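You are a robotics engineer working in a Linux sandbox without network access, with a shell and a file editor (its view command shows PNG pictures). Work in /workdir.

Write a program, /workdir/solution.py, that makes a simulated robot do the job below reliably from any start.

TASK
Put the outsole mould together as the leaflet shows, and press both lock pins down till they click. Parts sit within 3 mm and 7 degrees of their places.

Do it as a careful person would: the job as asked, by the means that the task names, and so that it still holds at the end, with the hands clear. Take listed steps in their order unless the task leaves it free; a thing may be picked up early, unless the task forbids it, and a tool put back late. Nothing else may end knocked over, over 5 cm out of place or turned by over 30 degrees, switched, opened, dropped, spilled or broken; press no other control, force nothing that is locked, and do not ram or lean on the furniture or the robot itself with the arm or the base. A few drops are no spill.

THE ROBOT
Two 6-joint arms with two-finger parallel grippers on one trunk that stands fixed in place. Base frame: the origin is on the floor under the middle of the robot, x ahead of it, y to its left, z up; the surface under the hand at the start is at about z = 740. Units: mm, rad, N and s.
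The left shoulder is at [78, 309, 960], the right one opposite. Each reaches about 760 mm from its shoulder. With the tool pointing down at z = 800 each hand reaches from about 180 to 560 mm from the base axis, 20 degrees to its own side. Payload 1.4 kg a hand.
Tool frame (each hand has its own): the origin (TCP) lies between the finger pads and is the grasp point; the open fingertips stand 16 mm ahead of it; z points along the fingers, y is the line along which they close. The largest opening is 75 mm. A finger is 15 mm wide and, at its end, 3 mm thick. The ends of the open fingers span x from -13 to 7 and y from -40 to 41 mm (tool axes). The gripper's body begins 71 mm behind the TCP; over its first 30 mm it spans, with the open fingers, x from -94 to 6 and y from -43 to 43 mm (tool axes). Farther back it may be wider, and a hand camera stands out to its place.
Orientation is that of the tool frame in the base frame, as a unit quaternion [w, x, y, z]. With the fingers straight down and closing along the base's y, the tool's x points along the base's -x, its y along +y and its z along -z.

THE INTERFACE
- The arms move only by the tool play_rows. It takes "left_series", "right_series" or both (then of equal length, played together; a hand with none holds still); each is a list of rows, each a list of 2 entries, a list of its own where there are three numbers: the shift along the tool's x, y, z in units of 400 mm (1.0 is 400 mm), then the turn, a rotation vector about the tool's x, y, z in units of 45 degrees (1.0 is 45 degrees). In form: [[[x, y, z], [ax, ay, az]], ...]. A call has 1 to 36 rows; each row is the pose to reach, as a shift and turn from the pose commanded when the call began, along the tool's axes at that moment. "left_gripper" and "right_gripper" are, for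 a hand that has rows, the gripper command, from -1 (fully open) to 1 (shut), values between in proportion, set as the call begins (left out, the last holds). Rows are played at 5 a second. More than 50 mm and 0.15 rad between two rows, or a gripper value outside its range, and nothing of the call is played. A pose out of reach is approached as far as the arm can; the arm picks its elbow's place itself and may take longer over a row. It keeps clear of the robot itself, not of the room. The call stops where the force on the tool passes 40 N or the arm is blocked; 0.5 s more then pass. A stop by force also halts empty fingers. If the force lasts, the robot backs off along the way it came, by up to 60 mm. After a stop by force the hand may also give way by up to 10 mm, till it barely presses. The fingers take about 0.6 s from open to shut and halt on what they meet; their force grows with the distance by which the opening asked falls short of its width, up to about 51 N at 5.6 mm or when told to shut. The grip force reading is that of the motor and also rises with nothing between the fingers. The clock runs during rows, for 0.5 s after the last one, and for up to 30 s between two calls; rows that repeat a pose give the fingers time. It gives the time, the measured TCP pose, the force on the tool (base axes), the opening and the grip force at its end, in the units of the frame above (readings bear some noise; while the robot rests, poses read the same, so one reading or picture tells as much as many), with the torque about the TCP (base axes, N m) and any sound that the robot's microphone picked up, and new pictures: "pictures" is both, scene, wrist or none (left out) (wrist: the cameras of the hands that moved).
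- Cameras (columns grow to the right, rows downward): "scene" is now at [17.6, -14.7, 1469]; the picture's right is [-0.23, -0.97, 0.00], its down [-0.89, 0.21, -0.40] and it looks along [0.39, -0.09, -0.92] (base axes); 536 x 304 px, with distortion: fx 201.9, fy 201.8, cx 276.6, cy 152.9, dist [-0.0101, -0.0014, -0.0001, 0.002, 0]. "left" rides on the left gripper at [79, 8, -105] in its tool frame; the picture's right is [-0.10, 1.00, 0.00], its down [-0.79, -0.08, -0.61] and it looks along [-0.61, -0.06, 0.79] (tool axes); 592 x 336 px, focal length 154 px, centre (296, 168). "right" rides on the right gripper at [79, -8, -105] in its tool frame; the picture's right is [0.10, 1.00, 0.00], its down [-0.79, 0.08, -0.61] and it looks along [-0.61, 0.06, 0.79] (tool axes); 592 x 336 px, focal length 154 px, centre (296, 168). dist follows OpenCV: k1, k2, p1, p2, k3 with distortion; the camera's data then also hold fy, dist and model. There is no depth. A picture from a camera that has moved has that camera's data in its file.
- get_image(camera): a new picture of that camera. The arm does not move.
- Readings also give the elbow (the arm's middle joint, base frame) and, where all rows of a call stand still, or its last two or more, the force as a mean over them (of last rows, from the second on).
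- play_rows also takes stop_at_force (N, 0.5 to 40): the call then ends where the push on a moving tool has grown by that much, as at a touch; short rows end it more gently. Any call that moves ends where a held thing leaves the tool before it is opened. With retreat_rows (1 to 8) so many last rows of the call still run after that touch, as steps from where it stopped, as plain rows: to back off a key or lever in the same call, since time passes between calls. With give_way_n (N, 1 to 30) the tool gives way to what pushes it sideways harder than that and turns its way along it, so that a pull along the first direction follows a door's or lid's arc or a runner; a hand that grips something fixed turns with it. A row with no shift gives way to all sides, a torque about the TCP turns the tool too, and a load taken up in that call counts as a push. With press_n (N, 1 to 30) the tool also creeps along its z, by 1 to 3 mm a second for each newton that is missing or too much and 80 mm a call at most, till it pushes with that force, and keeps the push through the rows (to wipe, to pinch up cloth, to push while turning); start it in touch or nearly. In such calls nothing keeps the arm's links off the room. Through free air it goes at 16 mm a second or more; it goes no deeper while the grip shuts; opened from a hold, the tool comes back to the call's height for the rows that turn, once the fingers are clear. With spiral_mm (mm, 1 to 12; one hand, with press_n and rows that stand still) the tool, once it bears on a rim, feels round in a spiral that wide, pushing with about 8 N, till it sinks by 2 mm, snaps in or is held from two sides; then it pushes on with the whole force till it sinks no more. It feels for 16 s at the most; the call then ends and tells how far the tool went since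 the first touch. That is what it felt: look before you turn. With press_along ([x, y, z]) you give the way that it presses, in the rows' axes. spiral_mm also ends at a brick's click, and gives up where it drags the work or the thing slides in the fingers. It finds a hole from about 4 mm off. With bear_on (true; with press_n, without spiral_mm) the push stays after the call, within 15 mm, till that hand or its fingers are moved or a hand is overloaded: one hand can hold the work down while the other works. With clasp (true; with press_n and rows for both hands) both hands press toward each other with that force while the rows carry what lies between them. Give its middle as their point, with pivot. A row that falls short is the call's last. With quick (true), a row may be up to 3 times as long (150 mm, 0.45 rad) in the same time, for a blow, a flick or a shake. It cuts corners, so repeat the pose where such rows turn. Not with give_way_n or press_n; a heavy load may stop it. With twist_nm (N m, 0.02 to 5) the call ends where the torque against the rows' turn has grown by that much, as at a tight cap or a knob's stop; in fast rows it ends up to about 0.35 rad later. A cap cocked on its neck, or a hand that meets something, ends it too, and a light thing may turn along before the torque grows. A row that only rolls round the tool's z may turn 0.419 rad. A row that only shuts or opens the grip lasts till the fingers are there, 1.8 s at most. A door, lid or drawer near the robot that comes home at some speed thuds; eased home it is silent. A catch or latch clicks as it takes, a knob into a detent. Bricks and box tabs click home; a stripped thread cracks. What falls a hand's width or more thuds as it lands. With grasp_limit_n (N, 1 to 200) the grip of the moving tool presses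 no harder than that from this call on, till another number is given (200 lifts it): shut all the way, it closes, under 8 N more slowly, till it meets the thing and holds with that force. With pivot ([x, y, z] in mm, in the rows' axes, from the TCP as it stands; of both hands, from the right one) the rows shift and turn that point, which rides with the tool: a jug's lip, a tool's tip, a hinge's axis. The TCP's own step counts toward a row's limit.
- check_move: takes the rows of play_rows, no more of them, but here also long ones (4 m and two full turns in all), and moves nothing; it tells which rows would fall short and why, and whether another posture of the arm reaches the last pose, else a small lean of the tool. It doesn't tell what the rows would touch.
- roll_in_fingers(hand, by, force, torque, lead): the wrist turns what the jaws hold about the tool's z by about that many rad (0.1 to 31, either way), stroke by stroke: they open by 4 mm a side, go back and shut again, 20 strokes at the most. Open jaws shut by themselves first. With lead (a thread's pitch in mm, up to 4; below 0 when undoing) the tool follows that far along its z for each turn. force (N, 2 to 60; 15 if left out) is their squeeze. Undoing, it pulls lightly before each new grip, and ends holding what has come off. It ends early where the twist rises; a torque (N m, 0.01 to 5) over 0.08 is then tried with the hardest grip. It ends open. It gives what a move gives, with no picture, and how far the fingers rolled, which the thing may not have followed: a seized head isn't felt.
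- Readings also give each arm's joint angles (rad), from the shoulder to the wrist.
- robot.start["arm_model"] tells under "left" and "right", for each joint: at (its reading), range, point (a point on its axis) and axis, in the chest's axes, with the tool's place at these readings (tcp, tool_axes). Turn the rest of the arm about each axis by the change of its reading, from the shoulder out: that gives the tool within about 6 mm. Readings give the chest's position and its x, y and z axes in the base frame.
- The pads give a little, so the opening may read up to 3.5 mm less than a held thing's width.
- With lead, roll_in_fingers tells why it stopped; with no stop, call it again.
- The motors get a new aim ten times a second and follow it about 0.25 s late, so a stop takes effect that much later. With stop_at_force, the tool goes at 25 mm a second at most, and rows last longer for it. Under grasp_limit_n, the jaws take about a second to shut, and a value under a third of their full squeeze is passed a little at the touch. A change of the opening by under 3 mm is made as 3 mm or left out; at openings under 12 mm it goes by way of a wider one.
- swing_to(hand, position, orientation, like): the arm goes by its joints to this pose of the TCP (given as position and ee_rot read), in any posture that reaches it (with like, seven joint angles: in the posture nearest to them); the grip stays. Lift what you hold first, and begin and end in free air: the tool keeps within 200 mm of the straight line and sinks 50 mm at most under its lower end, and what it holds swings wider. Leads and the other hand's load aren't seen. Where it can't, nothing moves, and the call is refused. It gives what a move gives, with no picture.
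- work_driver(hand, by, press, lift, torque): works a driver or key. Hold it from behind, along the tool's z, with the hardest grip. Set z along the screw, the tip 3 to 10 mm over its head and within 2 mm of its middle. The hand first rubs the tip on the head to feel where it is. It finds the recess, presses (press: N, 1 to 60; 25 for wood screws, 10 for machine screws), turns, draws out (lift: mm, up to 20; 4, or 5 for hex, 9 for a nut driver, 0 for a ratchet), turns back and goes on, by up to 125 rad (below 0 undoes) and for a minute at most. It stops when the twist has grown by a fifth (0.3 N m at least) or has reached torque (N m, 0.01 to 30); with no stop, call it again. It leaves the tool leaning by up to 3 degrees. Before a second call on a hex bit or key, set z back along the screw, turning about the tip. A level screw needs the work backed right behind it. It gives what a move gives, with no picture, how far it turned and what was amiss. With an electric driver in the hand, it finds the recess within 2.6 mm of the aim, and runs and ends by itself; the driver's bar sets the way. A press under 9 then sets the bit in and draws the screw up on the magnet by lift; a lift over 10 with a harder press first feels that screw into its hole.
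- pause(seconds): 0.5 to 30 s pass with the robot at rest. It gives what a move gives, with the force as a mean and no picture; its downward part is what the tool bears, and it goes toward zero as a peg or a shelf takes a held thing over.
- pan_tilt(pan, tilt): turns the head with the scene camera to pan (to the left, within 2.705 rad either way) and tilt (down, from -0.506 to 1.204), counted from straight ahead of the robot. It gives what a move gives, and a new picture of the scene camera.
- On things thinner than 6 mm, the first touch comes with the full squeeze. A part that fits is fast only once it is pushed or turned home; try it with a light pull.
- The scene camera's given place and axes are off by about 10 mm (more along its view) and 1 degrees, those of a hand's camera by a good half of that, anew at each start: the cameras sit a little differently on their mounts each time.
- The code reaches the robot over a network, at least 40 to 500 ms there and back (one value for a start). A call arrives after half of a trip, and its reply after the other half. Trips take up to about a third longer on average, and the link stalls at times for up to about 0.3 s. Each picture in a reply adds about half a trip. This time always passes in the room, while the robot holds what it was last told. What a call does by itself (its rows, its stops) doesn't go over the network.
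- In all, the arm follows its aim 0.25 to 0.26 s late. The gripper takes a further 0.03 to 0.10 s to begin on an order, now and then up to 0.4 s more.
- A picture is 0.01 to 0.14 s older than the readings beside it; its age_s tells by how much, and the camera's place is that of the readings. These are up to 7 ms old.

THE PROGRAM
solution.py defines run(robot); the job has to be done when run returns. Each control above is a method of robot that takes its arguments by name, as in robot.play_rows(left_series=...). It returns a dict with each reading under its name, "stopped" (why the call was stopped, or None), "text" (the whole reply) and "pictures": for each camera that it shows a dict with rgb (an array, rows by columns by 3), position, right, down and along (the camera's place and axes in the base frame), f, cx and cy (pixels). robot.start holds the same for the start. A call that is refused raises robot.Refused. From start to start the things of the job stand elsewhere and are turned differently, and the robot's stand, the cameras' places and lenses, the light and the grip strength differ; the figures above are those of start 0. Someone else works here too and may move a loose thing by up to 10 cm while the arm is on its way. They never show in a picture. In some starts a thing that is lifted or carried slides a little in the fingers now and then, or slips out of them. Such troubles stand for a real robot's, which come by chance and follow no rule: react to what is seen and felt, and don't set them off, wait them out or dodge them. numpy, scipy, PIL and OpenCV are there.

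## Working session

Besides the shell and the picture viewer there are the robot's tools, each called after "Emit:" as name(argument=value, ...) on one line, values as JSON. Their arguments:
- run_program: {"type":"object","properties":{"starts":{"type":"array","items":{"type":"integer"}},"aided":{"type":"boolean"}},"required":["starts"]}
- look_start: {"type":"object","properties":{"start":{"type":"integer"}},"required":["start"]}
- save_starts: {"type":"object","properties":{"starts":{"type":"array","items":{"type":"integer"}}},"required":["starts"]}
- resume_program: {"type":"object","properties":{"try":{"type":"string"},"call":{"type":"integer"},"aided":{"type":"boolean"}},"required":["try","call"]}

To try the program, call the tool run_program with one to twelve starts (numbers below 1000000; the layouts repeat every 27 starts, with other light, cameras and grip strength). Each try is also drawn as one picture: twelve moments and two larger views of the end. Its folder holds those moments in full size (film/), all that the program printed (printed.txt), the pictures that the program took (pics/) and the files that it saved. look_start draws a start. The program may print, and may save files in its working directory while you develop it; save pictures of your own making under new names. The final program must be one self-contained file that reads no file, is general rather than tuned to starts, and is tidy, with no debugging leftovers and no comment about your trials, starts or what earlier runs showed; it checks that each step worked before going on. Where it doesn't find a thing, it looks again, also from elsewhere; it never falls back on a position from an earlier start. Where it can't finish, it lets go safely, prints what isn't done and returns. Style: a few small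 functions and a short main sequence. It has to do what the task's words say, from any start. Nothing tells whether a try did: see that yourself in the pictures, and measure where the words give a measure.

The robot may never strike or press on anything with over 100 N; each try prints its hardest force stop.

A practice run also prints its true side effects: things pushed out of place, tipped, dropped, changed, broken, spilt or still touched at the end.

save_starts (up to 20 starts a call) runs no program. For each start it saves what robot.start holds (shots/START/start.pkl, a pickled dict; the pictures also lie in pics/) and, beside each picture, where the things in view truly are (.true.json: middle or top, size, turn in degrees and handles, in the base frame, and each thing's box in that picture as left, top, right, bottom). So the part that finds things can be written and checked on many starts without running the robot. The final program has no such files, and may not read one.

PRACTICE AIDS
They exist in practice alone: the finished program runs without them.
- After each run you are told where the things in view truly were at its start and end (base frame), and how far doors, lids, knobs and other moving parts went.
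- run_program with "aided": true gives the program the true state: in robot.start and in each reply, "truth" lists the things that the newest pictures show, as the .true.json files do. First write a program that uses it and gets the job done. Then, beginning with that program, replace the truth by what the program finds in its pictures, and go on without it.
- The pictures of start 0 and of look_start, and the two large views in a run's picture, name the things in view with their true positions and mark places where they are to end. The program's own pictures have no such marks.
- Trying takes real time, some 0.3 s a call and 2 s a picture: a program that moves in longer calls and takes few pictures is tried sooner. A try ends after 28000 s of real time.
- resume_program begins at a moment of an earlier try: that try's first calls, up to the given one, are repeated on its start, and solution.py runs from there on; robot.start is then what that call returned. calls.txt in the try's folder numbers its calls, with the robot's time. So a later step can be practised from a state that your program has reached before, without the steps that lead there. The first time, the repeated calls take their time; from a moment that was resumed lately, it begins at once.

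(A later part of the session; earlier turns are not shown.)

```bash
cd /workdir; cat src/80_skills.py | tail -n +261; cat src/90_main.py
```

```text
        """Lowers a part upright into its hole in the lid; a lock pin is then centred over the base's hole.

        Jerking the lid throws the vents out, so a lock pin is eased into its lock before it is let go.
        """
        def standing(spot, tip):
            return pose((*spot[:2], tip), stance[:3, :3])

        def over_hole(tip):
            return standing(self.place_of(seat)[:3, 3], tip)

        self.loosen()
        self.travel(arm, over_hole(LID_TOP + 22) @ inverse(arm.load.pose))
        self.watch(arm)
        self.check_load(arm)
        for _ in range(5):
            self.steer(arm, lambda: over_hole(LID_TOP + 5))
            if self.set_down(arm, over_hole(LID_TOP - 7), 3) < 2.5:
                break
            self.loosen()
        else:
            return self.insert(arm, seat, stance)
        if seat.name == 'lock pin':
            self.steer(arm, lambda: standing(seat.place, LID_TOP - 9))
            self.set_down(arm, standing(seat.place, CAUGHT_TIP), 2.5)

    def put_down(self, arm, where):
        def tool(height):
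            return raised(where, height) @ inverse(arm.load.pose)

        self.travel(arm, tool(20))
        arm.settle_aim()
        self.check_load(arm)
        arm.urge([(tool(0), np.zeros(3), 5), (tool(-1.5), -1.5 * UP, 3)])
        arm.settle_aim()

    def release(self, arm):
        thing = arm.load
        self.hand_over(thing, None)
        arm.grip(min(arm.width + 8, OPEN))
        self.doubt(thing, AT_RELEASE)
        arm.glide(raised(arm.tool(), 30))
        arm.settle_aim()
        views = [self.look(eye) for eye in (*self.watchers, arm)]
        self.eyes.append((views[-1].camera[:3, 3], thing.top()))
        if 0 <= max(view.shares[thing] for view in views) < 0.3:
            self.fallen.add(thing.name)
            self.suspects.add(thing)

    def recover(self):
        """Gets the working hand empty and clear after a step that failed."""
        arm, thing = self.arm, self.arm.load
        arm.read(arm.robot.pause(seconds=1))
        if thing and arm.width < EMPTY:
            self.hand_over(thing, None)
            self.fallen.add(thing.name)
            self.forget(thing)
        arm.settle_aim()
        arm.glide(raised(arm.tool(), max(110 - arm.tool()[2, 3], 10)))
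        if arm.load:
            rest = pose(axes=thing.where()[:3, :3])
            rest = pose(axes=rot_z(heading(rest))) if rest[2, 2] > 0.8 else rest
            spots = list(free_spots(self, thing, raised(rest, -moved(rest, thing.corners)[:, 2].min())))
            spots = [self.origin] if moved(self.origin, thing.corners)[:, 2].min() < 5 else spots
            if not spots:
                raise Trouble(f'there is no room to put the {thing.name} down')
            self.put_down(arm, min(spots, key=lambda where: arm.strain(where @ inverse(thing.pose))))
            self.release(arm)

    def attempt(self, step, *arguments):
        """Gives the result of a step, or None, with the hand empty and clear again, if it fails."""
        with contextlib.suppress(Trouble):
            return step(*arguments)
        self.arm.failures.append(self.arm.angles)
        for _ in range(2):
            with contextlib.suppress(Trouble):
                return self.recover()
        return self.recover()

    def plan(self, thing, seat):
        """The hold for the next leg of a part's way to a seat; a like seat or the table may serve for a new grip."""
        start, goal = Site(self, thing, thing.pose), Site(self, thing, self.place_of(seat), seat)
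        hold = first_hold(start, [], goal)
        if not hold or hold.cost > 12:
            twins = [Site(self, thing, self.place_of(twin), twin) for twin in SEATS if twin.name == seat.name
                     and twin is not seat and twin not in self.fitted and seat.name in RACK_SEATS]
            hold = first_hold(start, twins, goal)
            if not hold or seat.name not in RACK_SEATS:
                spots = free_spots(self, thing, rests(thing.name)[0])
                hold = first_hold(start, [Site(self, thing, where) for where in spots], goal)
        return hold

    def drag(self, thing):
        """Presses the side of the shut fingertips on a part that no hand can take, and draws it to a better place."""
        def tool(end, height):
            return raised(thing.pose @ end, height)

        arm, shift, *ends = best_stroke(self, thing)
        first, last = inverse(thing.pose) @ ends
        self.travel(arm, tool(first, 25), 0)
        self.look(arm)
        self.home_in(arm, lambda: tool(first, 6), 2)
        down, along = -5 * UP, 2 * unit(shift)
        arm.urge([(tool(first, -2), 0 * UP, 4), (tool(first, -3), down, 3), (tool(last, -3), down + along, 22)])
        arm.settle_aim()
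        arm.glide(raised(arm.tool(), 25))
        thing.pose = pose(0.7 * shift) @ thing.pose

    def is_seated(self, thing, seat):
        """Tells whether a part lies in its seat; where it seems not to, it is looked at from further sides."""
        wide, high, askew = (5, 5.5, 10 * DEG) if thing.name == 'lock pin' else (3.2, 2.2, 6 * DEG)
        self.loosen()
        for _ in range(3):
            self.doubt(thing, ABOUT)
            view = self.look_at(thing.top(), 130 + thing.extent[0] / 2)
            self.reconsider(view, thing, self.place_of(seat))
            twist = twist_between(self.place_of(seat), thing.pose)
            upright = thing.pose[2, 2] > math.cos(askew) and (thing.name in ROUND or abs(twist[5]) < askew)
            if view.shares[thing] > 0.2 and norm(twist[:2]) < wide and twist[2] < high and upright:
                return True
        return False

    def press(self, pin):
        """Presses a lock pin with the shut fingertips, harder and harder; tells whether it is home."""
        def tool(axes, tip):
            return pose((*pin.top()[:2], tip + pin.prisms[0].top) - axes @ FINGERTIP, axes)

        options = [(arm, hand_axes(arm.bearing(pin.pose[:3, 3]), pitch * DEG), pitch)
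                   for arm in self.arms for pitch in range(10, 50, 5)]
        arm, axes, _ = min(options, key=lambda option: option[0].strain(tool(option[1], 50)) + option[2] / 5)
        self.travel(arm, tool(axes, pin.pose[2, 3] + 20), 0)
        arm.settle_aim()
        self.look(arm)
        self.home_in(arm, lambda: tool(axes, pin.pose[2, 3] + 7), 1)
        arm.heard, touch, force = '', tool(axes, pin.pose[2, 3] - 1), np.zeros(3)
        with contextlib.suppress(Trouble):
            arm.urge([(touch, force, 5)])
            while force[2] > -50 and not clicked(arm.heard):
                drift = (arm.tool() - touch)[:3, 3]
                touch, before, force = raised(touch, drift[2]), force, force - 3 * UP - drift * (0.25, 0.25, 0)
                arm.urge([(touch, before, 1), (touch, force, 3)])
            arm.urge([(touch, force, 1), (arm.tool(), 0 * UP, 1 + int(norm(force) / 3))])
        arm.settle_aim()
        arm.glide(tool(axes, 55))
        pin.pose = pose((*pin.pose[:2, 3], LOCKED_TIP if clicked(arm.heard) else STOPPED_TIP))
        self.doubt(pin, 2 * ABOUT)
        self.reconsider(self.look(arm), pin, pose((*pin.pose[:2, 3], LOCKED_TIP)))
        return clicked(arm.heard) or pin.pose[2, 3] < LOCKED_TIP + 2

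    def loose(self, names):
        return [thing for thing in self.things if thing.name in names and thing not in self.fitted.values()]

    def search_seats(self, name):
        """Looks whether a part that fell has gone into a seat for its kind, in the rack or in the mould."""
        for where in self.rack_places(name) + [self.place_of(seat) for seat in SEATS if seat.name == name]:
            if name in self.missing and all(norm((thing.pose - where)[:2, 3]) > 10 for thing in self.named(name)):
                thing = self.add(name, where, IN_RACK)
                if self.look_at(thing.top(), 140 + thing.extent[0] / 2).shares[thing] > 0.45:
                    self.missing.remove(name)
                else:
                    self.remove(thing)

    def locate(self, seat):
        """Finds the part for a seat afresh, as it may have been moved or mistaken for a like one."""
        def nearest():
            return min(self.loose([seat.name]), key=lambda thing: norm(thing.pose[:2, 3] - self.place_of(seat)[:2, 3]))

        doubtful, wanted = set(self.suspects), [seat.name]
        if self.loose([seat.name]) and seat.name not in RACK_SEATS:
            doubtful.add(nearest())
        for thing in self.loose([seat.name for seat in SEATS]):
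            on_table = moved(thing.pose, thing.corners)[:, 2].min() < 5
            if thing in doubtful and on_table or thing in self.suspects and thing.name == seat.name in self.fallen:
                self.forget(thing)
                wanted.append(thing.name)
        for _ in range(4):
            if seat.name in self.fallen:
                self.attempt(self.search_seats, seat.name)
            self.survey(wanted)
            if 'stamp' in self.missing:
                self.attempt(self.peek, 'stamp')
            if self.loose([seat.name]):
                return nearest()
            wanted = [seat.name]
            for thing in self.loose(LOOSE['green'] if seat.name in LOOSE['green'] else []):
                self.forget(thing)
        raise Trouble(f'the {seat.name} is not to be found')

    def carry(self, thing, seat):
        """Takes a part to its seat, or one leg of the way."""
        hold = self.plan(thing, seat)
        if not hold:
            return self.drag(thing)
        self.pick(thing, hold)
        if hold.seat:
            (self.thread if seat.on == 'lid' else self.insert)(hold.arm, hold.seat, hold.goal)
        else:
            self.put_down(hold.arm, hold.goal)
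        self.release(hold.arm)

    def accept(self, thing, seat):
        """Counts a part as fitted if it is seen to lie in its seat."""
        near = norm((thing.pose - self.place_of(seat))[:2, 3]) < 15
        if near and thing.pose[2, 2] > 0.8 and self.is_seated(thing, seat):
            self.fitted[seat] = thing
            if seat.name != 'lock pin':
                thing.pose = self.place_of(seat)
                self.doubt(thing, IN_SEAT, afresh=True)

    def bring(self, thing, seat):
        self.accept(thing, seat)
        if seat not in self.fitted:
            self.carry(thing, seat)
            self.accept(thing, seat)

    def fit(self, seat):
        for arm in self.arms:
            arm.failures = []
        for _ in range(10):
            self.attempt(self.bring, self.locate(seat), seat)
            if seat in self.fitted:
                return
        raise Trouble(f'the {seat.name} is not in its place')

    def mend(self):
        """Looks whether the parts in the lid are still there, and puts back any that was shaken out."""
        for seat in SEATS:
            if seat.on == 'lid' and seat.name != 'lock pin':
                thing = self.fitted[seat]
                if not self.is_seated(thing, seat):
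                    self.fallen.add(thing.name)
                    self.forget(self.fitted.pop(seat))
                    self.fit(seat)

    def lock(self, seat):
        for _ in range(3):
            if self.attempt(self.press, self.fitted[seat]):
                return self.locked.add(seat)
        raise Trouble('a lock pin does not click')


# ---------------------------------------------------------------- the job

LOCKS = [seat for seat in SEATS if seat.name == 'lock pin']


def assemble(cell):
    cell.get_ready()
    for seat in SEATS:
        cell.fit(seat)
    cell.mend()
    for seat in LOCKS:
        cell.lock(seat)
    cell.mend()


def run(robot):
    cell = Fitter(robot)
    try:
        assemble(cell)
    except Trouble as trouble:
        unfitted = [seat.name for seat in SEATS if seat not in cell.fitted]
        print(f'Not finished, as {trouble}. Not in place: {", ".join(unfitted) or "nothing"}. '
              f'Lock pins not pressed home: {len(LOCKS) - len(cell.locked)}.')
        with contextlib.suppress(Trouble):
            cell.recover()
    with contextlib.suppress(Trouble):
        cell.park(cell.arm)
```

```bash
cd /workdir; cat src/20_shapes.py src/70_plan.py
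```

```text
# ---------------------------------------------------------------- shapes

def circle(radius, x=0.0, y=0.0):
    angles = np.linspace(0, 2 * math.pi, int(12 + 1.5 * radius), endpoint=False)
    radius /= math.cos(angles[1] / 2)
    return np.c_[x + radius * np.cos(angles), y + radius * np.sin(angles)]


def rectangle(length, width, x=0.0, y=0.0):
    return np.array([[-1, -1], [1, -1], [1, 1], [-1, 1]]) * (length / 2, width / 2) + (x, y)


def subdivided(outline, step):
    ends = np.roll(outline, -1, 0)
    return np.vstack([np.linspace(a, b, int(norm(b - a) / step) + 1, endpoint=False)
                      for a, b in zip(outline, ends)])


class Prism:
    """An upright slab: a counter-clockwise outline with holes, between two heights.

    tone names its colour, and shows tells whether its whole silhouette or only its top stands out.
    """

    def __init__(self, outline, bottom, top, tone, holes=(), shows='silhouette'):
        self.outline = subdivided(outline, 5)
        self.holes = [subdivided(hole[::-1], 5) for hole in holes]
        self.bottom, self.top, self.tone, self.shows = bottom, top, tone, shows
        self.corner = outline.min(0) - 4
        solid = np.zeros(np.ceil((outline.max(0) + 4 - self.corner) * 4).astype(int)[::-1], np.uint8)
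        loops = [np.round((loop - self.corner) * 64).astype(np.int32) for loop in [outline, *holes]]
        cv2.fillPoly(solid, loops, 1, shift=4)
        self.volume = solid.sum() / 16 * (top - bottom)
        self.field = (cv2.distanceTransform(1 - solid, cv2.DIST_L2, 5)
                      - cv2.distanceTransform(solid, cv2.DIST_L2, 5)) / 4

    def distance(self, points):
        """How far the points lie outside the slab; below zero inside it."""
        cells = (points[..., :2] - self.corner) * 4
        inside = np.clip(cells, 0, np.array(self.field.shape[::-1]) - 1)
        column, row = np.moveaxis(np.round(inside).astype(int), -1, 0)
        beside = self.field[row, column] + norm(cells - inside, axis=-1) / 4
        over = np.maximum(points[..., 2] - self.top, self.bottom - points[..., 2])
        return np.where(np.minimum(beside, over) > 0, np.hypot(beside, over), np.maximum(beside, over))

    def hides(self, points, eye):
        """Which of the points this slab hides from the eye."""
        rays = eye - points
        low = np.r_[self.outline.min(0), self.bottom]
        high = np.r_[self.outline.max(0), self.top]
        crossings = (np.array([low, high])[:, None] - points) / np.where(np.abs(rays) < 1e-6, 1e-6, rays)
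        enter, leave = np.maximum(crossings.min(0).max(1), 0), np.minimum(crossings.max(0).min(1), 1)
        hidden = enter < leave
        steps = np.linspace(enter[hidden], leave[hidden], 14)[1:-1, :, None]
        hidden[hidden] = (self.distance(points[hidden] + steps * rays[hidden]) < -0.7).any(0)
        return hidden

    def edges(self, eye):
        """Points on the edges that the eye may see, with each edge's direction and outer side."""
        found = []
        for loop in [self.outline] + self.holes * int(eye[2] > self.top):
            ends = np.roll(loop, -1, 0)
            middles, along = (loop + ends) / 2, np.c_[unit(ends - loop), np.zeros(len(loop))]
            outward = np.cross(along, UP)
            facing = ((eye[:2] - middles) * outward[:, :2]).sum(1) > 0
            top = np.hstack([middles, np.full((len(loop), 1), self.top), along, outward])
            if loop is not self.outline:
                found.append(np.c_[top, np.ones(len(top))])
                continue
            if self.shows == 'top':
                rim = top[np.full(len(top), eye[2] > self.top)]
            else:
                top[:, 8] = 1
                bottom = np.hstack([middles, np.full((len(loop), 1), self.bottom), along, outward - UP])
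                corners = np.flatnonzero(facing != np.roll(facing, 1))
                sides = [[*loop[k], z, *UP, *(outward[k] + outward[k - 1])] for k in corners
                         for z in np.arange(self.bottom + 1.5, self.top - 1, 3)]
                rim = np.vstack([top[facing != (eye[2] > self.top)], bottom[facing != (eye[2] < self.bottom)],
                                 np.reshape(sides, (-1, 9))])
            found.append(np.c_[rim, np.zeros(len(rim))])
        return np.vstack(found)


def corner_points(prisms):
    return np.vstack([np.c_[prism.outline, np.full(len(prism.outline), z)]
                      for prism in prisms for z in (prism.bottom, prism.top)])


SOLE = np.array([
    (-75.8, 0), (-74.5, -7.5), (-70, -14.7), (-61.7, -20), (-50, -22.2), (-35, -21.8), (-20, -21.2),
    (-5, -22.3), (10, -25.8), (25, -29.7), (38, -30.8), (50, -30), (60, -27), (70, -19), (74.7, -10.8),
    (75.8, -3.3), (74.7, 4), (70, 13), (60, 22), (50, 27), (40, 29.5), (30, 30.3), (18.3, 29.7),
    (5, 27.3), (-10, 24.3), (-25, 23), (-35, 22.4), (-45, 22.6), (-55, 21.8), (-63.3, 18.8), (-70, 14.2),
    (-74.2, 7.5)]) * 0.993


def sole(grown):
    """The pocket's outline, grown by a margin."""
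    loop = np.vstack([SOLE, SOLE[0]])
    lengths = np.r_[0, np.cumsum(norm(np.diff(loop, axis=0), axis=1))]
    curve = CubicSpline(lengths, loop, bc_type='periodic')
    steps = np.linspace(0, lengths[-1], 110, endpoint=False)
    return curve(steps) + grown * unit(curve(steps, 1))[:, ::-1] * (1, -1)


def cut(outline, start, end):
    """The part of an outline between two values of x."""
    for limit, side in ((start, 1), (end, -1)):
        kept = []
        for a, b in zip(outline, np.roll(outline, -1, 0)):
            if side * (a[0] - limit) >= 0:
                kept.append(a)
            if (a[0] - limit) * (b[0] - limit) < 0:
                kept.append(a + (b - a) * (limit - a[0]) / (b[0] - a[0]))
        outline = np.array(kept)
    return outline


def eared_sole():
    """The outline of frame and lid: the sole with an ear for the pins at each end."""
    rim, ear = sole(7.3), 12.6
    angles = np.linspace(-90, 90, 11) * DEG
    tip = np.c_[119.3 + ear * np.cos(angles), ear * np.sin(angles)]
    near = cut(rim[:, ::-1], -99, -ear)[:, ::-1]
    far = cut(rim[:, ::-1], ear, 99)[:, ::-1]
    near, far = np.roll(near, -near[:, 0].argmin(), 0), np.roll(far, -far[:, 0].argmax(), 0)
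    return np.vstack([near, tip, far, -tip])


BASE_TOP, POCKET_FLOOR, LID_TOP, RACK_TOP = 28, 23, 58, 34
GUIDE_X, LOCK_X, BUSH_X, VENT_X, STAMP_AT = 94, 119, -36, (-66, 58), (-10.3, 1.1)
PLATE_X = {'heel': (-74.7, -30.2), 'arch': (-29.5, 7.2), 'ball': (7.9, 41.5), 'toe': (42.2, 74.7)}
RACK_SEATS = {'vent': (-129, -95), 'bush': (-55,), 'guide pin': (79, 119)}


def plate(name, holes=()):
    outline = cut(sole(-0.7), *PLATE_X[name])
    return Prism(outline - (np.mean(PLATE_X[name]), 0), 0, 14, 'green', holes)


PIN_HOLES = [circle(radius, side * x) for radius, x in ((5, GUIDE_X), (4, LOCK_X)) for side in (-1, 1)]
LID_HOLES = [circle(5.3, BUSH_X)] + [circle(3.6, x) for x in VENT_X]
SHAPES = {
    'base': [Prism(rectangle(297.8, 119.3), POCKET_FLOOR, BASE_TOP, 'pale', PIN_HOLES + [sole(0)], 'top'),
             Prism(rectangle(297.8, 119.3), 0, POCKET_FLOOR, None, PIN_HOLES + [circle(6.3, *STAMP_AT)])],
    'stamp': [Prism(circle(5.6), 0, 21, 'yellow')],
    'heel': [plate('heel'), Prism(circle(2.4), 16, 24, None), Prism(circle(5), 14, 16, None)],
    'arch': [plate('arch', [circle(6.8, 0.8, 1.1)])],
    'ball': [plate('ball')],
    'toe': [plate('toe')],
    'filler': [Prism(circle(12), 0, 10, 'brown', [circle(3.2)])],
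    'frame': [Prism(eared_sole(), 0, 22, 'pale', PIN_HOLES + [sole(0)], 'top')],
    'lid': [Prism(eared_sole(), 0, 8, 'pale', PIN_HOLES + LID_HOLES, 'top'),
            Prism(rectangle(36, 12.5, 4.2), 8, 30, 'dark')],
    'rack': [Prism(rectangle(300, 36), 0, RACK_TOP, 'brown', [circle(4, -9), circle(4, 37)])],
    'leaflet foot': [Prism(rectangle(425, 16, y=8), 0, 0.1, 'paper', shows='top')],
    'leaflet': [Prism(rectangle(430, 290, y=145), -150, 0, None)],
    'robot': [Prism(rectangle(100, 960, x=142), 0, 868, None)] + [Prism(circle(72, 60, y), 0, 1050, None) for y in (-300, 300)],
    'next workplace': [Prism(rectangle(200, 600), 0, 45, None)],
    'guide pin': [Prism(circle(4.9), 0, 55, 'steel')],
    'vent': [Prism(circle(6.5), 7, 19.5, 'copper'), Prism(circle(3.1), 0.5, 7, 'copper')],
    'bush': [Prism(circle(12), 7, 25.5, 'yellow'), Prism(circle(4.8), 0.5, 7, 'yellow')],
    'lock pin': [Prism(circle(10), 45, 60, 'red'), Prism(circle(3.4), 2, 45, 'steel')],
}
SHAPES['stocked rack'] = SHAPES['rack'] + [Prism(circle(12, *RACK_SEATS['bush']), RACK_TOP, RACK_TOP + 18.5, 'yellow')]
ROUND = ('stamp', 'filler', 'guide pin', 'vent', 'bush', 'lock pin')


def rests(name):
    """The ways in which a part may lie on the table, the usual one first, with its first prism over the origin."""
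    prism = SHAPES[name][0]
    lying = pose((-(prism.bottom + prism.top) / 2, 0, prism.outline[0, 0]), rot_y(90 * DEG))
    headlong = pose(UP * prism.top, rot_y(180 * DEG))
    return {'stamp': [pose(), lying], 'guide pin': [lying, pose()], 'lock pin': [lying, headlong],
            'vent': [lying, headlong, pose()], 'bush': [lying, headlong, pose()]}.get(name, [pose()])


# ---------------------------------------------------------------- choosing a grip

FINGER_CORNERS = np.array([(7, 0, 16), (-8, 0, 16), (-12.8, 0, 13), (-42.6, 0, -34)])
HANDLES = {'heel': (0, 1), 'lid': (1,), 'lock pin': (0, 1)}
PAD = np.array([0, 0, 12])
ROD_PADS = ((1, 0, 13), (-4, 0, 12), (-4, 0, 13.5), (-1, 0, 9.5), (-7, 0, 13.5), (4, 0, 13.5))
Grips = collections.namedtuple('Grips', 'tools widths costs')
Hold = collections.namedtuple('Hold', 'cost arm grip width opening start goal seat')


def closing_lines(prism, askew):
    """Middle, heading, width and cost of the lines along which the fingers meet two opposite faces."""
    loops = [prism.outline] + [hole for hole in prism.holes if np.ptp(hole) > 30]
    starts, ends = np.vstack(loops), np.vstack([np.roll(loop, -1, 0) for loop in loops])
    moments = cv2.moments(np.float32(prism.outline))
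    centre = np.array([moments['m10'], moments['m01']]) / moments['m00']
    for yaw, offset in itertools.product(np.arange(0, 180, 5) * DEG, (0, -4, 4, -10, 10, -18, 18, -26, 26)):
        ahead, across = rot_z(yaw)[:2, :2].T
        before, after = (starts - centre) @ ahead - offset, (ends - centre) @ ahead - offset
        k = (before > 0) != (after > 0)
        points = starts[k] + (ends - starts)[k] * (before[k] / (before - after)[k])[:, None]
        slants = np.arctan((ends - starts)[k] @ across / (after - before)[k]) / DEG
        order = np.argsort(points @ across)
        for first, second in {(0, 1), (len(order) - 2, len(order) - 1), (0, len(order) - 1)} if k.any() else ():
            pair = order[[first, second]]
            middle, width = points[pair].mean(0), norm(np.diff(points[pair], axis=0))
            if np.abs(slants[pair]).max() < 16 and abs(slants[pair].mean()) < askew and width < 64:
                yield middle, yaw, width, np.square(slants[pair] / 10).sum() + norm(middle - centre) / 15


@functools.lru_cache(maxsize=None)
def grips(name):
    """All the ways to hold a part, as poses of the tool in its frame."""
    found = []
    for prism in [SHAPES[name][k] for k in HANDLES.get(name, (0,))]:
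        lines = closing_lines(prism, 16 if name in PLATE_X else 3)
        lines = [((0, 0), 0, 2 * prism.outline[0, 0], 0)] if name in ROUND else lines
        overlaps = [overlap for overlap in (6.5, 8.3, 10.5, 14, 18) if overlap < prism.top - prism.bottom - 1.5][-3:]
        for (middle, yaw, width, cost), pitch in itertools.product(lines, np.arange(-45, 56, 5) * DEG):
            for turn, overlap in itertools.product((0,) if name in ROUND else (0, math.pi), overlaps):
                axes = hand_axes(yaw + turn, pitch)
                corners = FINGER_CORNERS @ axes.T
                place = np.r_[middle - (axes @ (-1, 0, 16 - overlap / 2))[:2], prism.top - overlap - corners[:, 2].min()]
                found.append((pose(place, axes), width, cost + 15 / overlap))
        if name in ROUND:
            heights = [*np.arange(max((prism.bottom + prism.top) / 2, prism.top - 12), prism.bottom + 5, -12)]
            heights += [prism.top - 3] * (name == 'vent')
            for pitch, pad in itertools.product(np.arange(40, 141, 5) * DEG, ROD_PADS):
                for axes, height in itertools.product((hand_axes(0, pitch), hand_axes(0, -pitch)), heights):
                    cost = 2 + pad[2] / 5 + (SHAPES[name][0].top - height) / 30
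                    found.append((pose(UP * height - axes @ pad, axes), lines[0][2], cost))
        if name == 'stamp':
            for pitch, touching in itertools.product(np.arange(15, 41, 2.5) * DEG, (4, 5, 6.5, 8)):
                axes, pad = hand_axes(0, pitch), (7 - touching * math.sin(pitch), 0, 7)
                found.append((pose(UP * prism.top - axes @ pad, axes), lines[0][2], 100 / touching))
    return Grips(*(np.array(column) for column in zip(*found)))


class Site:
    """What it costs each arm to hold a thing at one place, for each grip and each stance that it allows.

    A round part allows any turn about its axis. A lying rod may also be taken askew, as the pads swivel
    it into line. Collisions are looked for only when a stance is about to be chosen.
    """

    def __init__(self, cell, thing, where, seat=None):
        self.arms, self.grips, self.seat = cell.arms, grips(thing.name), seat
        self.obstacles, self.checked = cell.standing(but=thing) + [Thing(thing.name, where)], set()
        self.slack = 2.2 if thing.name in ('stamp', 'vent') else 0
        lying = abs(where[2, 2]) < 0.3
        spins = np.arange(0, 360, 15) * DEG if thing.name in ROUND else [0]
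        swivels = np.array([0, -20, 20, -40, 40] if lying and where is thing.pose else [0]) * DEG
        self.stances = [(where @ pose(axes=rot_z(spin)), swivel) for swivel in swivels for spin in spins]
        tools = np.stack([swivelled(spun @ self.grips.tools, swivel) for spun, swivel in self.stances], 1)
        swivel, width = np.abs(np.repeat(swivels, len(spins))), self.grips.widths[:, None]
        pitch, tilt = np.arctan2(-tools[..., 2, 0], -tools[..., 2, 2]) / DEG, np.abs(tools[..., 2, 1])
        usable = (tilt < (0.55 if lying else 0.15)) & (np.abs(pitch - 5) < 62) & ((swivel == 0) | (width < 12))
        if seat and seat.name == 'lock pin':
            usable &= pitch > 0
        awkward = (pitch / 30) ** 2 + (tilt / 0.2) ** 2 + 3 * (swivel > 0) + (swivel / 0.35) ** 2
        self.costs = np.full((len(self.arms), *usable.shape), np.inf, np.float32)
        for costs, arm in zip(self.costs, self.arms):
            above = raised(tools[usable], 10 + (seat.entry if seat else 15))
            costs[usable] = np.maximum(arm.strain(tools[usable]), arm.strain(above)) + awkward[usable]
        self.least = self.costs.min(2)

    def stance(self, arm, grip):
        """The tool's pose in the best stance, and the opening that this takes."""
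        spun, swivel = self.stances[self.costs[arm, grip].argmin()]
        spare = 18 * abs(math.tan(swivel)) + (6 if self.seat and self.seat.on != 'lid' else 12)
        return swivelled(spun @ self.grips.tools[grip], swivel), self.grips.widths[grip] / math.cos(swivel) + spare

    def is_free(self, arm, grip):
        """Tells whether the best stance keeps its cost; the fingers may brush something only for the smallest parts."""
        best = self.costs[arm, grip].argmin()
        if (grip, best) in self.checked:
            return True
        self.checked.add((grip, best))
        tool, opening = self.stance(arm, grip)
        room = hand_clearance([raised(tool, height) for height in (0, 10, 20, 35)], {opening}, self.obstacles)
        if room > -self.slack:
            room = min(room, hand_clearance([tool], {self.grips.widths[grip] - 1}, self.obstacles[:-1]))
        if room < 0:
            self.costs[:, grip, best] += 12 if room > -self.slack else np.inf
            self.least[:, grip] = self.costs[:, grip].min(1)
        return room >= 0

    def cheapest(self, onward):
        """The free arm and grip that cost least here and onward, and that cost."""
        while True:
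            costs = self.least + onward
            arm, grip = np.unravel_index(costs.argmin(), costs.shape)
            if costs[arm, grip] == np.inf or self.is_free(arm, grip):
                return arm, grip, costs[arm, grip]


def swivelled(tools, angle):
    """The tool poses turned about the upright line through their pads."""
    pads, turned = tools[..., :3, 3] + tools[..., :3, :3] @ PAD, pose(axes=rot_z(angle)) @ tools
    turned[..., :3, 3] += pads - pads @ rot_z(angle).T
    return turned


def first_hold(start, stopovers, goal):
    """The first hold on the cheapest way from start to goal by two stopovers at most, or None."""
    sites = [goal, *stopovers]
    while True:
        holding = np.array([site.least for site in sites])
        left, onward = np.float32([0] + [np.inf] * len(stopovers)), []
        for _ in range(3 if stopovers else 1):
            onward.append(holding + np.float32(start.grips.costs) + left[:, None, None])
            left = np.minimum(left, (holding + onward[-1].min(0)).min((1, 2)) + 1)
        here, holds = start, []
        for costs in reversed(onward):
            arm, grip, cost = here.cheapest(costs.min(0))
            there = sites[costs[:, arm, grip].argmin()]
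            if cost == np.inf and here is start:
                return None
            if cost == np.inf or not there.is_free(arm, grip):
                break
            (first, opening), (last, _) = here.stance(arm, grip), there.stance(arm, grip)
            tool = start.grips.tools[grip]
            holds.append(Hold(cost, start.arms[arm], tool, start.grips.widths[grip], opening,
                              first @ inverse(tool), last @ inverse(tool), there.seat))
            here = there
            if here is goal:
                return holds[0]


def side_room(points, things):
    """How far the points keep from the things when seen from above, up to 25 mm."""
    flat = points * (1, 1, 0) + 8 * UP
    return min(25, *(prism.distance(moved(inverse(thing.pose), flat)).min() for thing in things for prism in thing.prisms))


def free_spots(cell, thing, rest):
    """Poses in which the thing could be put down on the table, resting thus and with room round it."""
    for x, y, turn in itertools.product(range(-280, 281, 70), (-205, -160, -110, -40), np.arange(0, 360, 30) * DEG):
        where = pose((x, y, 0), rot_z(turn)) @ rest
        corners = moved(where, thing.corners)
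        if turn and thing.name in ROUND and rest[2, 2] > 0.5 or corners[:, 1].min() < TABLE_FRONT + 5:
            continue
        if side_room(corners, cell.standing(thing)) > 19:
            yield where


def shifts(cell, thing):
    """The shifts that take a part past its neighbours; first those after which it is easiest to pick up."""
    def room(shift):
        return side_room(moved(thing.pose, thing.corners) + shift, cell.standing(thing))

    def cost(shift):
        where = pose(shift) @ thing.pose
        reach = min(norm((moved(where, thing.middle) - arm.root()[:3, 3])[:2]) for arm in cell.arms)
        return min(Site(cell, thing, where).cheapest(0)[2], 30) + max(reach - 560, 0) / 3 - room(shift)

    ways = [rot_z(turn) @ (60, 0, 0) for turn in np.arange(0, 360, 20) * DEG]
    return sorted((shift for shift in ways if thing.pose[1, 3] + shift[1] > TABLE_FRONT + 30
                   and min(room(shift * share) for share in (0.3, 0.6, 1)) > 0), key=cost)


def best_stroke(cell, thing):
    """The arm, the shift, and the first and last pose of the tool for dragging a part.

    A rod would roll from under the fingertips, so they reach over it, at its thinnest part if they can.
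    """
    rod = thing.name in ROUND and thing.pose[2, 2] < 0.5
    for shift in shifts(cell, thing):
        options = []
        for rank, prism in enumerate(thing.prisms[::-1] if rod else thing.prisms):
            corners = moved(thing.pose, corner_points([prism]))
            tip = corners[corners[:, 2] > corners[:, 2].max() - 0.5].mean(0) - 10 * rod * unit(shift)
            for arm, turn, pitch, rise, roll in itertools.product(cell.arms, range(-20, 21, 10), range(0, 66, 5), (0, 12), (-90, 90)):
                axes = [hand_axes(arm.bearing(tip) + turn * DEG, lean * DEG) @ rot_z(roll * DEG)
                        for lean in (pitch, pitch - rise / 2, pitch - rise)]
                tools = np.array([pose(tip + shift * k / 2 - axes[k] @ (0, 0, 16), axes[k]) for k in range(3)])
                strain = arm.strain(np.array([raised(tools[0], 25), *tools])).max()
                options.append((strain + pitch / 10 + rise / 10 + 5 * rank, arm, tools))
        for cost, arm, tools in sorted(options, key=lambda option: option[0]):
            if (cost < np.inf and hand_clearance(raised(tools, -3), {0}, cell.standing(thing)) > 0
                    and hand_clearance([raised(tools[0], 4)], {0}, [thing]) > 0):
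                return arm, shift, tools[0], tools[2]
    raise Trouble(f'no hand can reach the {thing.name}')
```

```bash
cd /workdir; cat src/10_geometry.py src/40_filter.py
```

```text
"""Assembles the outsole mould as its leaflet shows and presses both lock pins home.

All places are in the mould's frame: the origin lies on the table under the middle of the base,
x runs from heel to toe, y away from the robot and z up. Units are mm and rad.

The hand cameras are the only measure of place. Known shapes are fitted to the edges in every
picture, and one Kalman filter keeps both the parts' poses and the errors of each arm.
"""
import collections
import contextlib
import functools
import itertools
import math

import cv2
import numpy as np
from scipy.interpolate import CubicSpline
from scipy.spatial.transform import Rotation

DEG = math.pi / 180
UP = np.array([0.0, 0.0, 1.0])
norm = np.linalg.norm


class Trouble(Exception):
    """A step did not work."""


# ---------------------------------------------------------------- geometry

def rot_x(a):
    c, s = math.cos(a), math.sin(a)
    return np.array([[1, 0, 0], [0, c, -s], [0, s, c]])


def rot_y(a):
    c, s = math.cos(a), math.sin(a)
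    return np.array([[c, 0, s], [0, 1, 0], [-s, 0, c]])


def rot_z(a):
    c, s = math.cos(a), math.sin(a)
    return np.array([[c, -s, 0], [s, c, 0], [0, 0, 1]])


def rotation(vector):
    return cv2.Rodrigues(np.array(vector, float))[0]


def rotation_vector(matrix):
    return Rotation.from_matrix(matrix).as_rotvec()


def pose(place=(0, 0, 0), axes=np.eye(3)):
    matrix = np.eye(4)
    matrix[:3, :3], matrix[:3, 3] = axes, place
    return matrix


def inverse(matrix):
    return pose(-matrix[:3, :3].T @ matrix[:3, 3], matrix[:3, :3].T)


def moved(matrix, points):
    return np.asarray(points) @ matrix[:3, :3].T + matrix[:3, 3]


def nudged(matrix, twist):
    """The pose shifted by twist[:3] and turned about its own origin by twist[3:]."""
    return pose(matrix[:3, 3] + twist[:3], rotation(twist[3:]) @ matrix[:3, :3])


def twist_between(start, end):
    return np.r_[end[:3, 3] - start[:3, 3], rotation_vector(end[:3, :3] @ start[:3, :3].T)]


def carried_twist(frame, other):
    """The matrix that gives the twist of another frame which rides on the first."""
    matrix = np.eye(6)
    matrix[:3, 3:] = np.cross(np.eye(3), other[:3, 3] - frame[:3, 3]).T
    return matrix


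def raised(matrix, height):
    return pose(UP * height) @ matrix


def heading(matrix, axis=0):
    return math.atan2(matrix[1, axis], matrix[0, axis])


def wrapped(angle):
    return (angle + math.pi) % (2 * math.pi) - math.pi


def unit(vectors):
    return vectors / np.maximum(norm(vectors, axis=-1, keepdims=True), 1e-9)


def hand_axes(yaw, pitch):
    """Fingers down, closing level, and leaning by pitch towards the heading yaw."""
    return rot_z(yaw) @ rot_y(-pitch) @ np.diag([-1.0, 1.0, -1.0])


# ---------------------------------------------------------------- arm kinematics

JOINTS = [(rot_z, 2, (20, 0, 0)), (rot_y, 1, (0, 0, 264)), (rot_y, 1, (245, 0, 60)),
          (rot_y, 1, (74, 0, 0)), (rot_z, 2, (35.3, 0, 0)), (rot_x, 0, (131, 0, -44))]
FLANGE = rot_y(90 * DEG)
JOINT_LOW = np.array([-1.5, -0.3, -1.15, -1.535, -1.535, -2.059])
JOINT_HIGH = np.array([1.5, 2.059, 1.483, 1.535, 1.535, 2.059])


def chain(angles):
    """The tool's pose from the shoulder, and each joint's axis and a point on it."""
    place, axes, pivots, spindles = np.zeros(3), np.eye(3), [], []
    for angle, (turn, axis, link) in zip(angles, JOINTS):
        pivots.append(place)
        spindles.append(axes[:, axis])
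        axes = axes @ turn(angle)
        place = place + axes @ link
    return pose(place, axes @ FLANGE), np.array(spindles), np.array(pivots)


def jacobian(angles):
    tool, spindles, pivots = chain(angles)
    return np.vstack([np.cross(spindles, tool[:3, 3] - pivots).T, spindles.T])


def joint_angles(tools):
    """The joint angles for tool poses given from the shoulder; the arm is stretched if they are too far."""
    x, y, up = np.moveaxis(tools[..., :3, 3] - tools[..., :3, :3] @ (44, 0, 166.3), -1, 0)
    swing, axes = np.arctan2(y, x), tools[..., :3, :3] @ FLANGE.T
    cos, sin = np.cos(swing)[..., None], np.sin(swing)[..., None]
    ahead, across = cos * axes[..., 0, :] + sin * axes[..., 1, :], cos * axes[..., 1, :] - sin * axes[..., 0, :]
    dip = np.arctan2(-axes[..., 2, 0], ahead[..., 0])
    out, up = np.hypot(x, y) - 20 - 74 * np.cos(dip), up + 74 * np.sin(dip)
    forearm = math.hypot(245, 60)
    cosine = (out ** 2 + up ** 2 - 264 ** 2 - forearm ** 2) / (2 * 264 * forearm)
    bend = np.arccos(np.clip(cosine, -1, 1))
    shoulder = np.arctan2(out, up) - np.arctan2(forearm * np.sin(bend), 264 + forearm * cosine)
    elbow = bend - math.atan2(245, 60)
    return np.stack([swing, shoulder, elbow, dip - shoulder - elbow, np.arcsin(np.clip(across[..., 0], -1, 1)),
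                     np.arctan2(-across[..., 2], across[..., 1])], -1)


def gravity_torques(angles):
    """Roughly what the arm's own weight asks of each joint, in N m."""
    tool, spindles, pivots = chain(angles)
    centres = np.vstack([(pivots[1:4] + pivots[2:5]) / 2, pivots[4], moved(tool, (-35, 0, -90))])
    weights = np.array([14.4, 9.6, 4.6, 3.9, 7.8])[:, None] * -UP / 1000
    return np.array([0] + [np.cross(centres[j - 1:] - pivots[j], weights[j - 1:]).sum(0) @ spindles[j]
                           for j in range(1, 6)])


# ---------------------------------------------------------------- what is where

ARM_ERRORS = {
    'stand': np.array([100, 100, 2.5, 0.4 * DEG, 0.4 * DEG, 1 * DEG]),
    'offset': np.array([1.5, 2, 2, 2.5, 2.5, 2.5]) * DEG,
    'sag': np.array([0, 0.08, 0.15, 0.4, 0.4, 0.4]) * DEG,
    'play': np.array([0.05, 0.03, 0.03, 0.05, 0.05, 0.05]) * DEG,
    'lash': np.array([0, 0, 0, 0.08, 0.08, 0.08]) * DEG,
    'wobble': np.array([0.1, 0.08, 0.08, 0.15, 0.15, 0.15]) * DEG,
    'mount': np.array([6, 6, 8, 0.5 * DEG, 0.5 * DEG, 0.5 * DEG])}
USUAL_ERRORS = {
    'sag': np.array([0, 0.02, 0.04, 0.35, 0.45, 0.3]) * DEG,
    'play': np.array([-0.15, -0.02, 0, -0.03, -0.04, -0.03]) * DEG,
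    'lash': np.array([0, 0, 0, 0.09, 0.08, 0.08]) * DEG}
# How far the outline of a thing may be shifted and swollen in one picture (pixels), and its size be off (mm²).
OUTLINE_ERRORS = np.array([0.16, 0.16, 1.4, 70])
TABLE_HEIGHT = 740
ALUMINIUM = 2.65e-5  # N per mm³


def matched(misfits, clear):
    """How well each edge of a thing was found; its outline as a whole may have swollen or shrunk a little."""
    swelling = np.clip(misfits @ clear / (clear.sum() + 4), -0.8, 0.8)
    return clear * (np.abs(misfits - swelling) < 1)


class ArmModel:
    """Where an arm's tool and camera truly are, given its joint readings."""

    def __init__(self, name, reading):
        self.name, self.side = name, 1 if name == 'left' else -1
        self.shoulder = pose((60, 300 * self.side, 960))
        self.stand = pose((0, -520, -TABLE_HEIGHT), rot_z(90 * DEG)) @ self.shoulder
        self.errors = {key: np.zeros(6) + USUAL_ERRORS.get(key, 0) for key in ARM_ERRORS}
        self.table_hue = self.table_light = self.angles = self.load = self.other = None
        self.direction, self.travel = np.zeros(6), np.zeros(6)
        self.read(reading)

    def read(self, reading):
        j, mirror = reading[self.name + '_joint angles'], -self.side
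        angles = np.array([mirror * j[0], j[1], j[3] - 90 * DEG, j[4], mirror * (90 * DEG - j[5]), mirror * j[6]])
        if self.angles is not None:
            self.direction = np.clip(self.direction + (angles - self.angles) / (0.2 * DEG), -1, 1)
            self.travel += np.abs(angles - self.angles)
        self.angles, self.width = angles, reading[self.name + '_width']

    def causes(self, angles):
        """What each kind of joint error is proportional to."""
        load = gravity_torques(angles)
        return {'offset': 1, 'sag': load, 'play': self.direction, 'lash': np.tanh(load / 0.08), 'wobble': 1}

    def bias(self, angles):
        return sum(self.errors[key] * cause for key, cause in self.causes(angles).items())

    def root(self):
        return nudged(self.stand, self.errors['stand'])

    def tool(self, angles=None):
        angles = self.angles if angles is None else angles
        return self.root() @ chain(angles + self.bias(angles))[0]

    def mount(self):
        along, right = np.array([-0.609, -0.06 * self.side, 0.791]), np.array([-0.098 * self.side, 0.995, 0])
        axes = Rotation.from_matrix(np.c_[right, np.cross(along, right), along]).as_matrix()
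        return nudged(pose((79.3, 7.8 * self.side, -105.4), axes), self.errors['mount'])


class Thing:
    """A part on the table or in the mould; while it is held, its pose is counted from the tool."""

    def __init__(self, name, where):
        self.name, self.prisms, self.pose, self.holder = name, SHAPES[name], where, None
        self.corners = corner_points(self.prisms)
        self.middle = (self.corners.max(0) + self.corners.min(0)) / 2
        self.extent = self.corners.max(0) - self.middle
        self.weight = ALUMINIUM * sum(prism.volume for prism in self.prisms)

    def where(self):
        return self.holder.tool() @ self.pose if self.holder else self.pose

    def top(self):
        return moved(self.where(), UP * self.prisms[0].top)


class World:
    """A Kalman filter over the arms' errors and the things' poses, fed with edges in pictures."""

    def __init__(self, arms):
        self.arms, self.things, self.slots, self.covariance = arms, [], {}, np.zeros((0, 0))
        for arm, other in zip(arms, arms[::-1]):
            arm.other = other
            for key, spread in ARM_ERRORS.items():
                self.doubt((arm, key), spread)
        self.base = self.add('base', pose(), np.zeros(6))

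    def doubt(self, key, spread, afresh=False):
        """Adds uncertainty to an entry of the filter, or starts the entry afresh."""
        if key not in self.slots:
            self.slots[key] = slice(len(self.covariance), len(self.covariance) + len(spread))
            self.covariance = np.pad(self.covariance, (0, len(spread)))
        slot = self.slots[key]
        if afresh:
            self.covariance[slot, :] = self.covariance[:, slot] = 0
        self.covariance[slot, slot] += np.diag(np.square(spread)) if np.ndim(spread) == 1 else spread @ spread.T

    def add(self, name, where, spread):
        self.things.append(Thing(name, where))
        self.doubt(self.things[-1], spread)
        return self.things[-1]

    def remove(self, thing):
        gone = self.slots.pop(thing)
        self.things.remove(thing)
        self.covariance = np.delete(np.delete(self.covariance, gone, 0), gone, 1)
        self.slots = {key: slice(6 * k, 6 * k + 6) for k, key in enumerate(self.slots)}

    def shift(self, change):
        for key, slot in self.slots.items():
            if isinstance(key, Thing):
                key.pose = nudged(key.pose, change[slot]) if change[slot].any() else key.pose
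            else:
                key[0].errors[key[1]] += change[slot]

    def age(self, arm):
        """Lets the arm's wobble drift by as much as its joints have moved."""
        kept = np.exp(-0.06 - arm.travel.sum() / 2 - arm.travel / (0.05, 0.4, 0.4, 0.4, 0.2, 0.2))
        slot = self.slots[arm, 'wobble']
        self.covariance[slot, :] *= kept[:, None]
        self.covariance[:, slot] *= kept
        arm.errors['wobble'] *= kept
        self.doubt((arm, 'wobble'), ARM_ERRORS['wobble'] * np.sqrt(1 - kept ** 2))
        arm.travel = np.zeros(6)

    def tool_rates(self, arm):
        """The tool's twist for each entry of the filter."""
        rates, root = np.zeros((6, len(self.covariance))), arm.root()
        joints = np.kron(np.eye(2), root[:3, :3]) @ jacobian(arm.angles + arm.bias(arm.angles))
        for key, cause in arm.causes(arm.angles).items():
            rates[:, self.slots[arm, key]] = joints * cause
        rates[:, self.slots[arm, 'stand']] = carried_twist(root, arm.tool())
        return rates

    def hand_over(self, thing, arm):
        """Counts a thing's pose from this arm's tool from now on, or from the mould if arm is None."""
        tool, where, slot = (arm or thing.holder).tool(), thing.where(), self.slots[thing]
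        rates = carried_twist(tool, where) @ self.tool_rates(arm or thing.holder)
        turn, change = np.kron(np.eye(2), tool[:3, :3]), np.eye(len(self.covariance))
        change[slot] = turn.T @ (change[slot] - rates) if arm else turn @ change[slot] + rates
        self.covariance = change @ self.covariance @ change.T
        (arm or thing.holder).load = thing if arm else None
        thing.holder, thing.pose = arm, inverse(tool) @ where if arm else where

    def visible_edges(self, view, thing):
        """Rows of point, direction and outer side for the thing's edges in view, and their tones.

        A plate's outline against another plate is left out, and at the pocket's rim its top edge stands in for it.
        """
        where, eye = thing.where(), view.camera[:3, 3]
        rows, tones = [], []
        for prism in thing.prisms:
            if prism.tone:
                edges = prism.edges(moved(inverse(where), eye))
                rows.append(edges[:, :9])
                tones += ['' if hole else prism.tone for hole in edges[:, 9]]
        rows, tones = np.vstack(rows).reshape(-1, 3, 3) @ where[:3, :3].T, np.array(tones, str)
        rows[:, 0] += where[:3, 3]
        seen = np.ones(len(rows), bool)
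        if thing.name in PLATE_X:
            sunk = self.base.prisms[0].distance(rows[:, 0]) < 2.5
            rows[sunk, 0] += thing.prisms[0].top * where[:3, 2]
            tones[sunk] = ''
            plates = [other for other in self.things if other is not thing and other.name in PLATE_X]
            seen = sunk | ~hidden(3 * rows[:, 0] - 2 * eye, eye, plates)
        seen &= view.shows(rows[:, 0])
        seen[seen] = ~hidden(rows[seen, 0], eye, self.things)
        return rows[seen], tones[seen]

    @staticmethod
    def finger_edges(view):
        rows = []
        for side in (-1, 1):
            for line, outward in ((FINGER_RIDGE, (0.3, side, 0.5)), (FINGER_BACK, (-1, -side, 0.5)),
                                  (FINGER_END, (1, 0, 1))):
                line = finger_points(line, view.arm.width, side)
                for a, b in zip(line, line[1:]):
                    count = int(norm(b - a) / 6) + 3
                    rows += [(a + (b - a) * (k + 0.5) / count, unit(b - a), outward) for k in range(count)]
        rows = np.array(rows) @ view.tool[:3, :3].T
        rows[:, 0] += view.tool[:3, 3]
        return rows, np.full(len(rows), 'dark')

    def edge_rates(self, view, thing, rows):
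        """Each edge's pixel, and how far it moves for each outline error and each entry of the filter."""
        points, along, outward = rows.transpose(1, 0, 2)
        arm, axes, rays = view.arm, view.camera[:3, :3], points - view.camera[:3, 3]
        planes = np.cross(along, rays)
        planes *= np.sign((planes * outward).sum(1))[:, None] / norm(planes @ axes[:, :2], axis=1)[:, None]
        pixels, normals = view.pixels(points), planes @ axes[:, :2]
        gain = planes * view.focal / (rays @ axes[:, 2:])

        def about(frame, axes=np.eye(4)):
            return np.hstack([gain, np.cross(points - frame[:3, 3], gain)]) @ np.kron(np.eye(2), axes[:3, :3])

        holder = thing.holder if thing else arm
        rates = np.zeros((len(points), len(self.covariance)))
        if holder is not arm:
            rates -= about(view.tool) @ self.tool_rates(arm)
            if holder:
                rates += about(holder.tool()) @ self.tool_rates(holder)
        if thing:
            rates[:, self.slots[thing]] += about(thing.where(), holder.tool() if holder else np.eye(4))
        rates[:, self.slots[arm, 'mount']] -= about(view.camera, view.tool)
        farther = (moved(thing.where(), thing.middle) - view.camera[:3, 3]) / thing.extent.max() ** 2 if thing else 0 * UP
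        return pixels, np.c_[normals, np.ones(len(points)), gain @ farther], rates

    def measure(self, view, thing, covariance, narrowing):
        """Looks for a thing's edges near their expected places; None stands for the fingers."""
        rows, tones = self.visible_edges(view, thing) if thing else self.finger_edges(view)
        pixels, normals, rates = self.edge_rates(view, thing, rows)
        spread = np.clip(np.sqrt(np.abs((rates @ covariance * rates).sum(1))) * narrowing, 0.9, 6)
        offsets, clear = np.zeros((2, len(rows)))
        for tone in set(tones):
            k = tones == tone
            offsets[k], clear[k] = view.edge_offsets(pixels[k], normals[k, :2], tone, spread[k])
        return rates, normals, offsets, clear, spread

    def observe(self, view, things, hint=None, least=-1):
        """Fits the things to the picture; gives the share of each one's edges that was found (-1: unseen).

        hint is an entry of the filter and a change to it from which the fit begins. The fit is taken
        back if the share of all edges is under least, and the second result tells whether it was kept.
        """
        prior, total = self.covariance, np.zeros(len(self.covariance))
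        if hint:
            total[self.slots[hint[0]]] = hint[1]
            self.shift(total)
            view.place()
        for narrowing in (1.3, 0.7, 0.35, 0.15, 0):
            measured = [self.measure(view, thing, prior, narrowing) for thing in things]
            step = np.zeros(len(prior))
            for round_ in range(3):
                weight, pull = np.zeros_like(prior), np.zeros(len(prior))
                for rates, normals, offsets, clear, spread in measured:
                    misfit = (offsets - rates @ step) / (spread * (1.5, 0.8, 0.6)[round_])
                    shares = clear / (1 + misfit ** 2) / spread * min(2, 120 / (len(clear) + 1))
                    both = np.c_[rates, normals, offsets]
                    sums = both.T @ (both * shares[:, None])
                    own = slice(len(prior), -1)
                    sums -= sums[:, own] @ np.linalg.solve(sums[own, own] + np.diag(OUTLINE_ERRORS ** -2.0), sums[own])
                    weight += sums[:len(prior), :len(prior)]
                    pull += sums[:len(prior), -1]
                posterior = np.linalg.solve(np.eye(len(prior)) + prior @ weight, prior)
                step = posterior @ (pull + weight @ total) - total
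            self.shift(step)
            total += step
            view.place()
        found = [matched(offsets - rates @ step, clear) for rates, _, offsets, clear, _ in measured]
        kept = sum(map(sum, found)) > least * sum(map(len, found))
        if kept:
            self.covariance = (posterior + posterior.T) / 2
        else:
            self.shift(-total)
            view.place()
        return [edges.mean() if len(edges) > 8 else -1 for edges in found], kept

    def find_fingers(self, view):
        """Learns how the camera sits on its mount from where the fingers stand in the picture."""
        rows, _ = self.finger_edges(view)
        normals = self.edge_rates(view, None, rows)[1][:, :2]
        shifts = np.mgrid[-18:19:2, -18:19:2, -22:23:2].reshape(3, -1).T
        pixels = view.pixels(rows[:, 0] - (shifts @ view.tool[:3, :3].T)[:, None])
        light = np.log(view.rgb[..., 1] + 10)
        contrast = np.clip(sampled(light, pixels + 2.5 * normals) - sampled(light, pixels - 2.5 * normals), -0.5, 0.5)
        hint = (view.arm, 'mount'), np.r_[shifts[contrast.sum(1).argmax()], 0, 0, 0]
        return self.observe(view, [None], hint)[0][0]

    def find_base(self, view):
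        """Ties the arm to the mould by the base in the picture; tells whether it was found."""
        found = view.search('base', pose(), (0, 0), 160, np.arange(-12, 13, 3) * DEG)[0][1]
        root = view.arm.root()
        hint = (view.arm, 'stand'), twist_between(root, inverse(found) @ root)
        return self.observe(view, [self.base], hint, least=0.55)[0][0] >= 0.55
```

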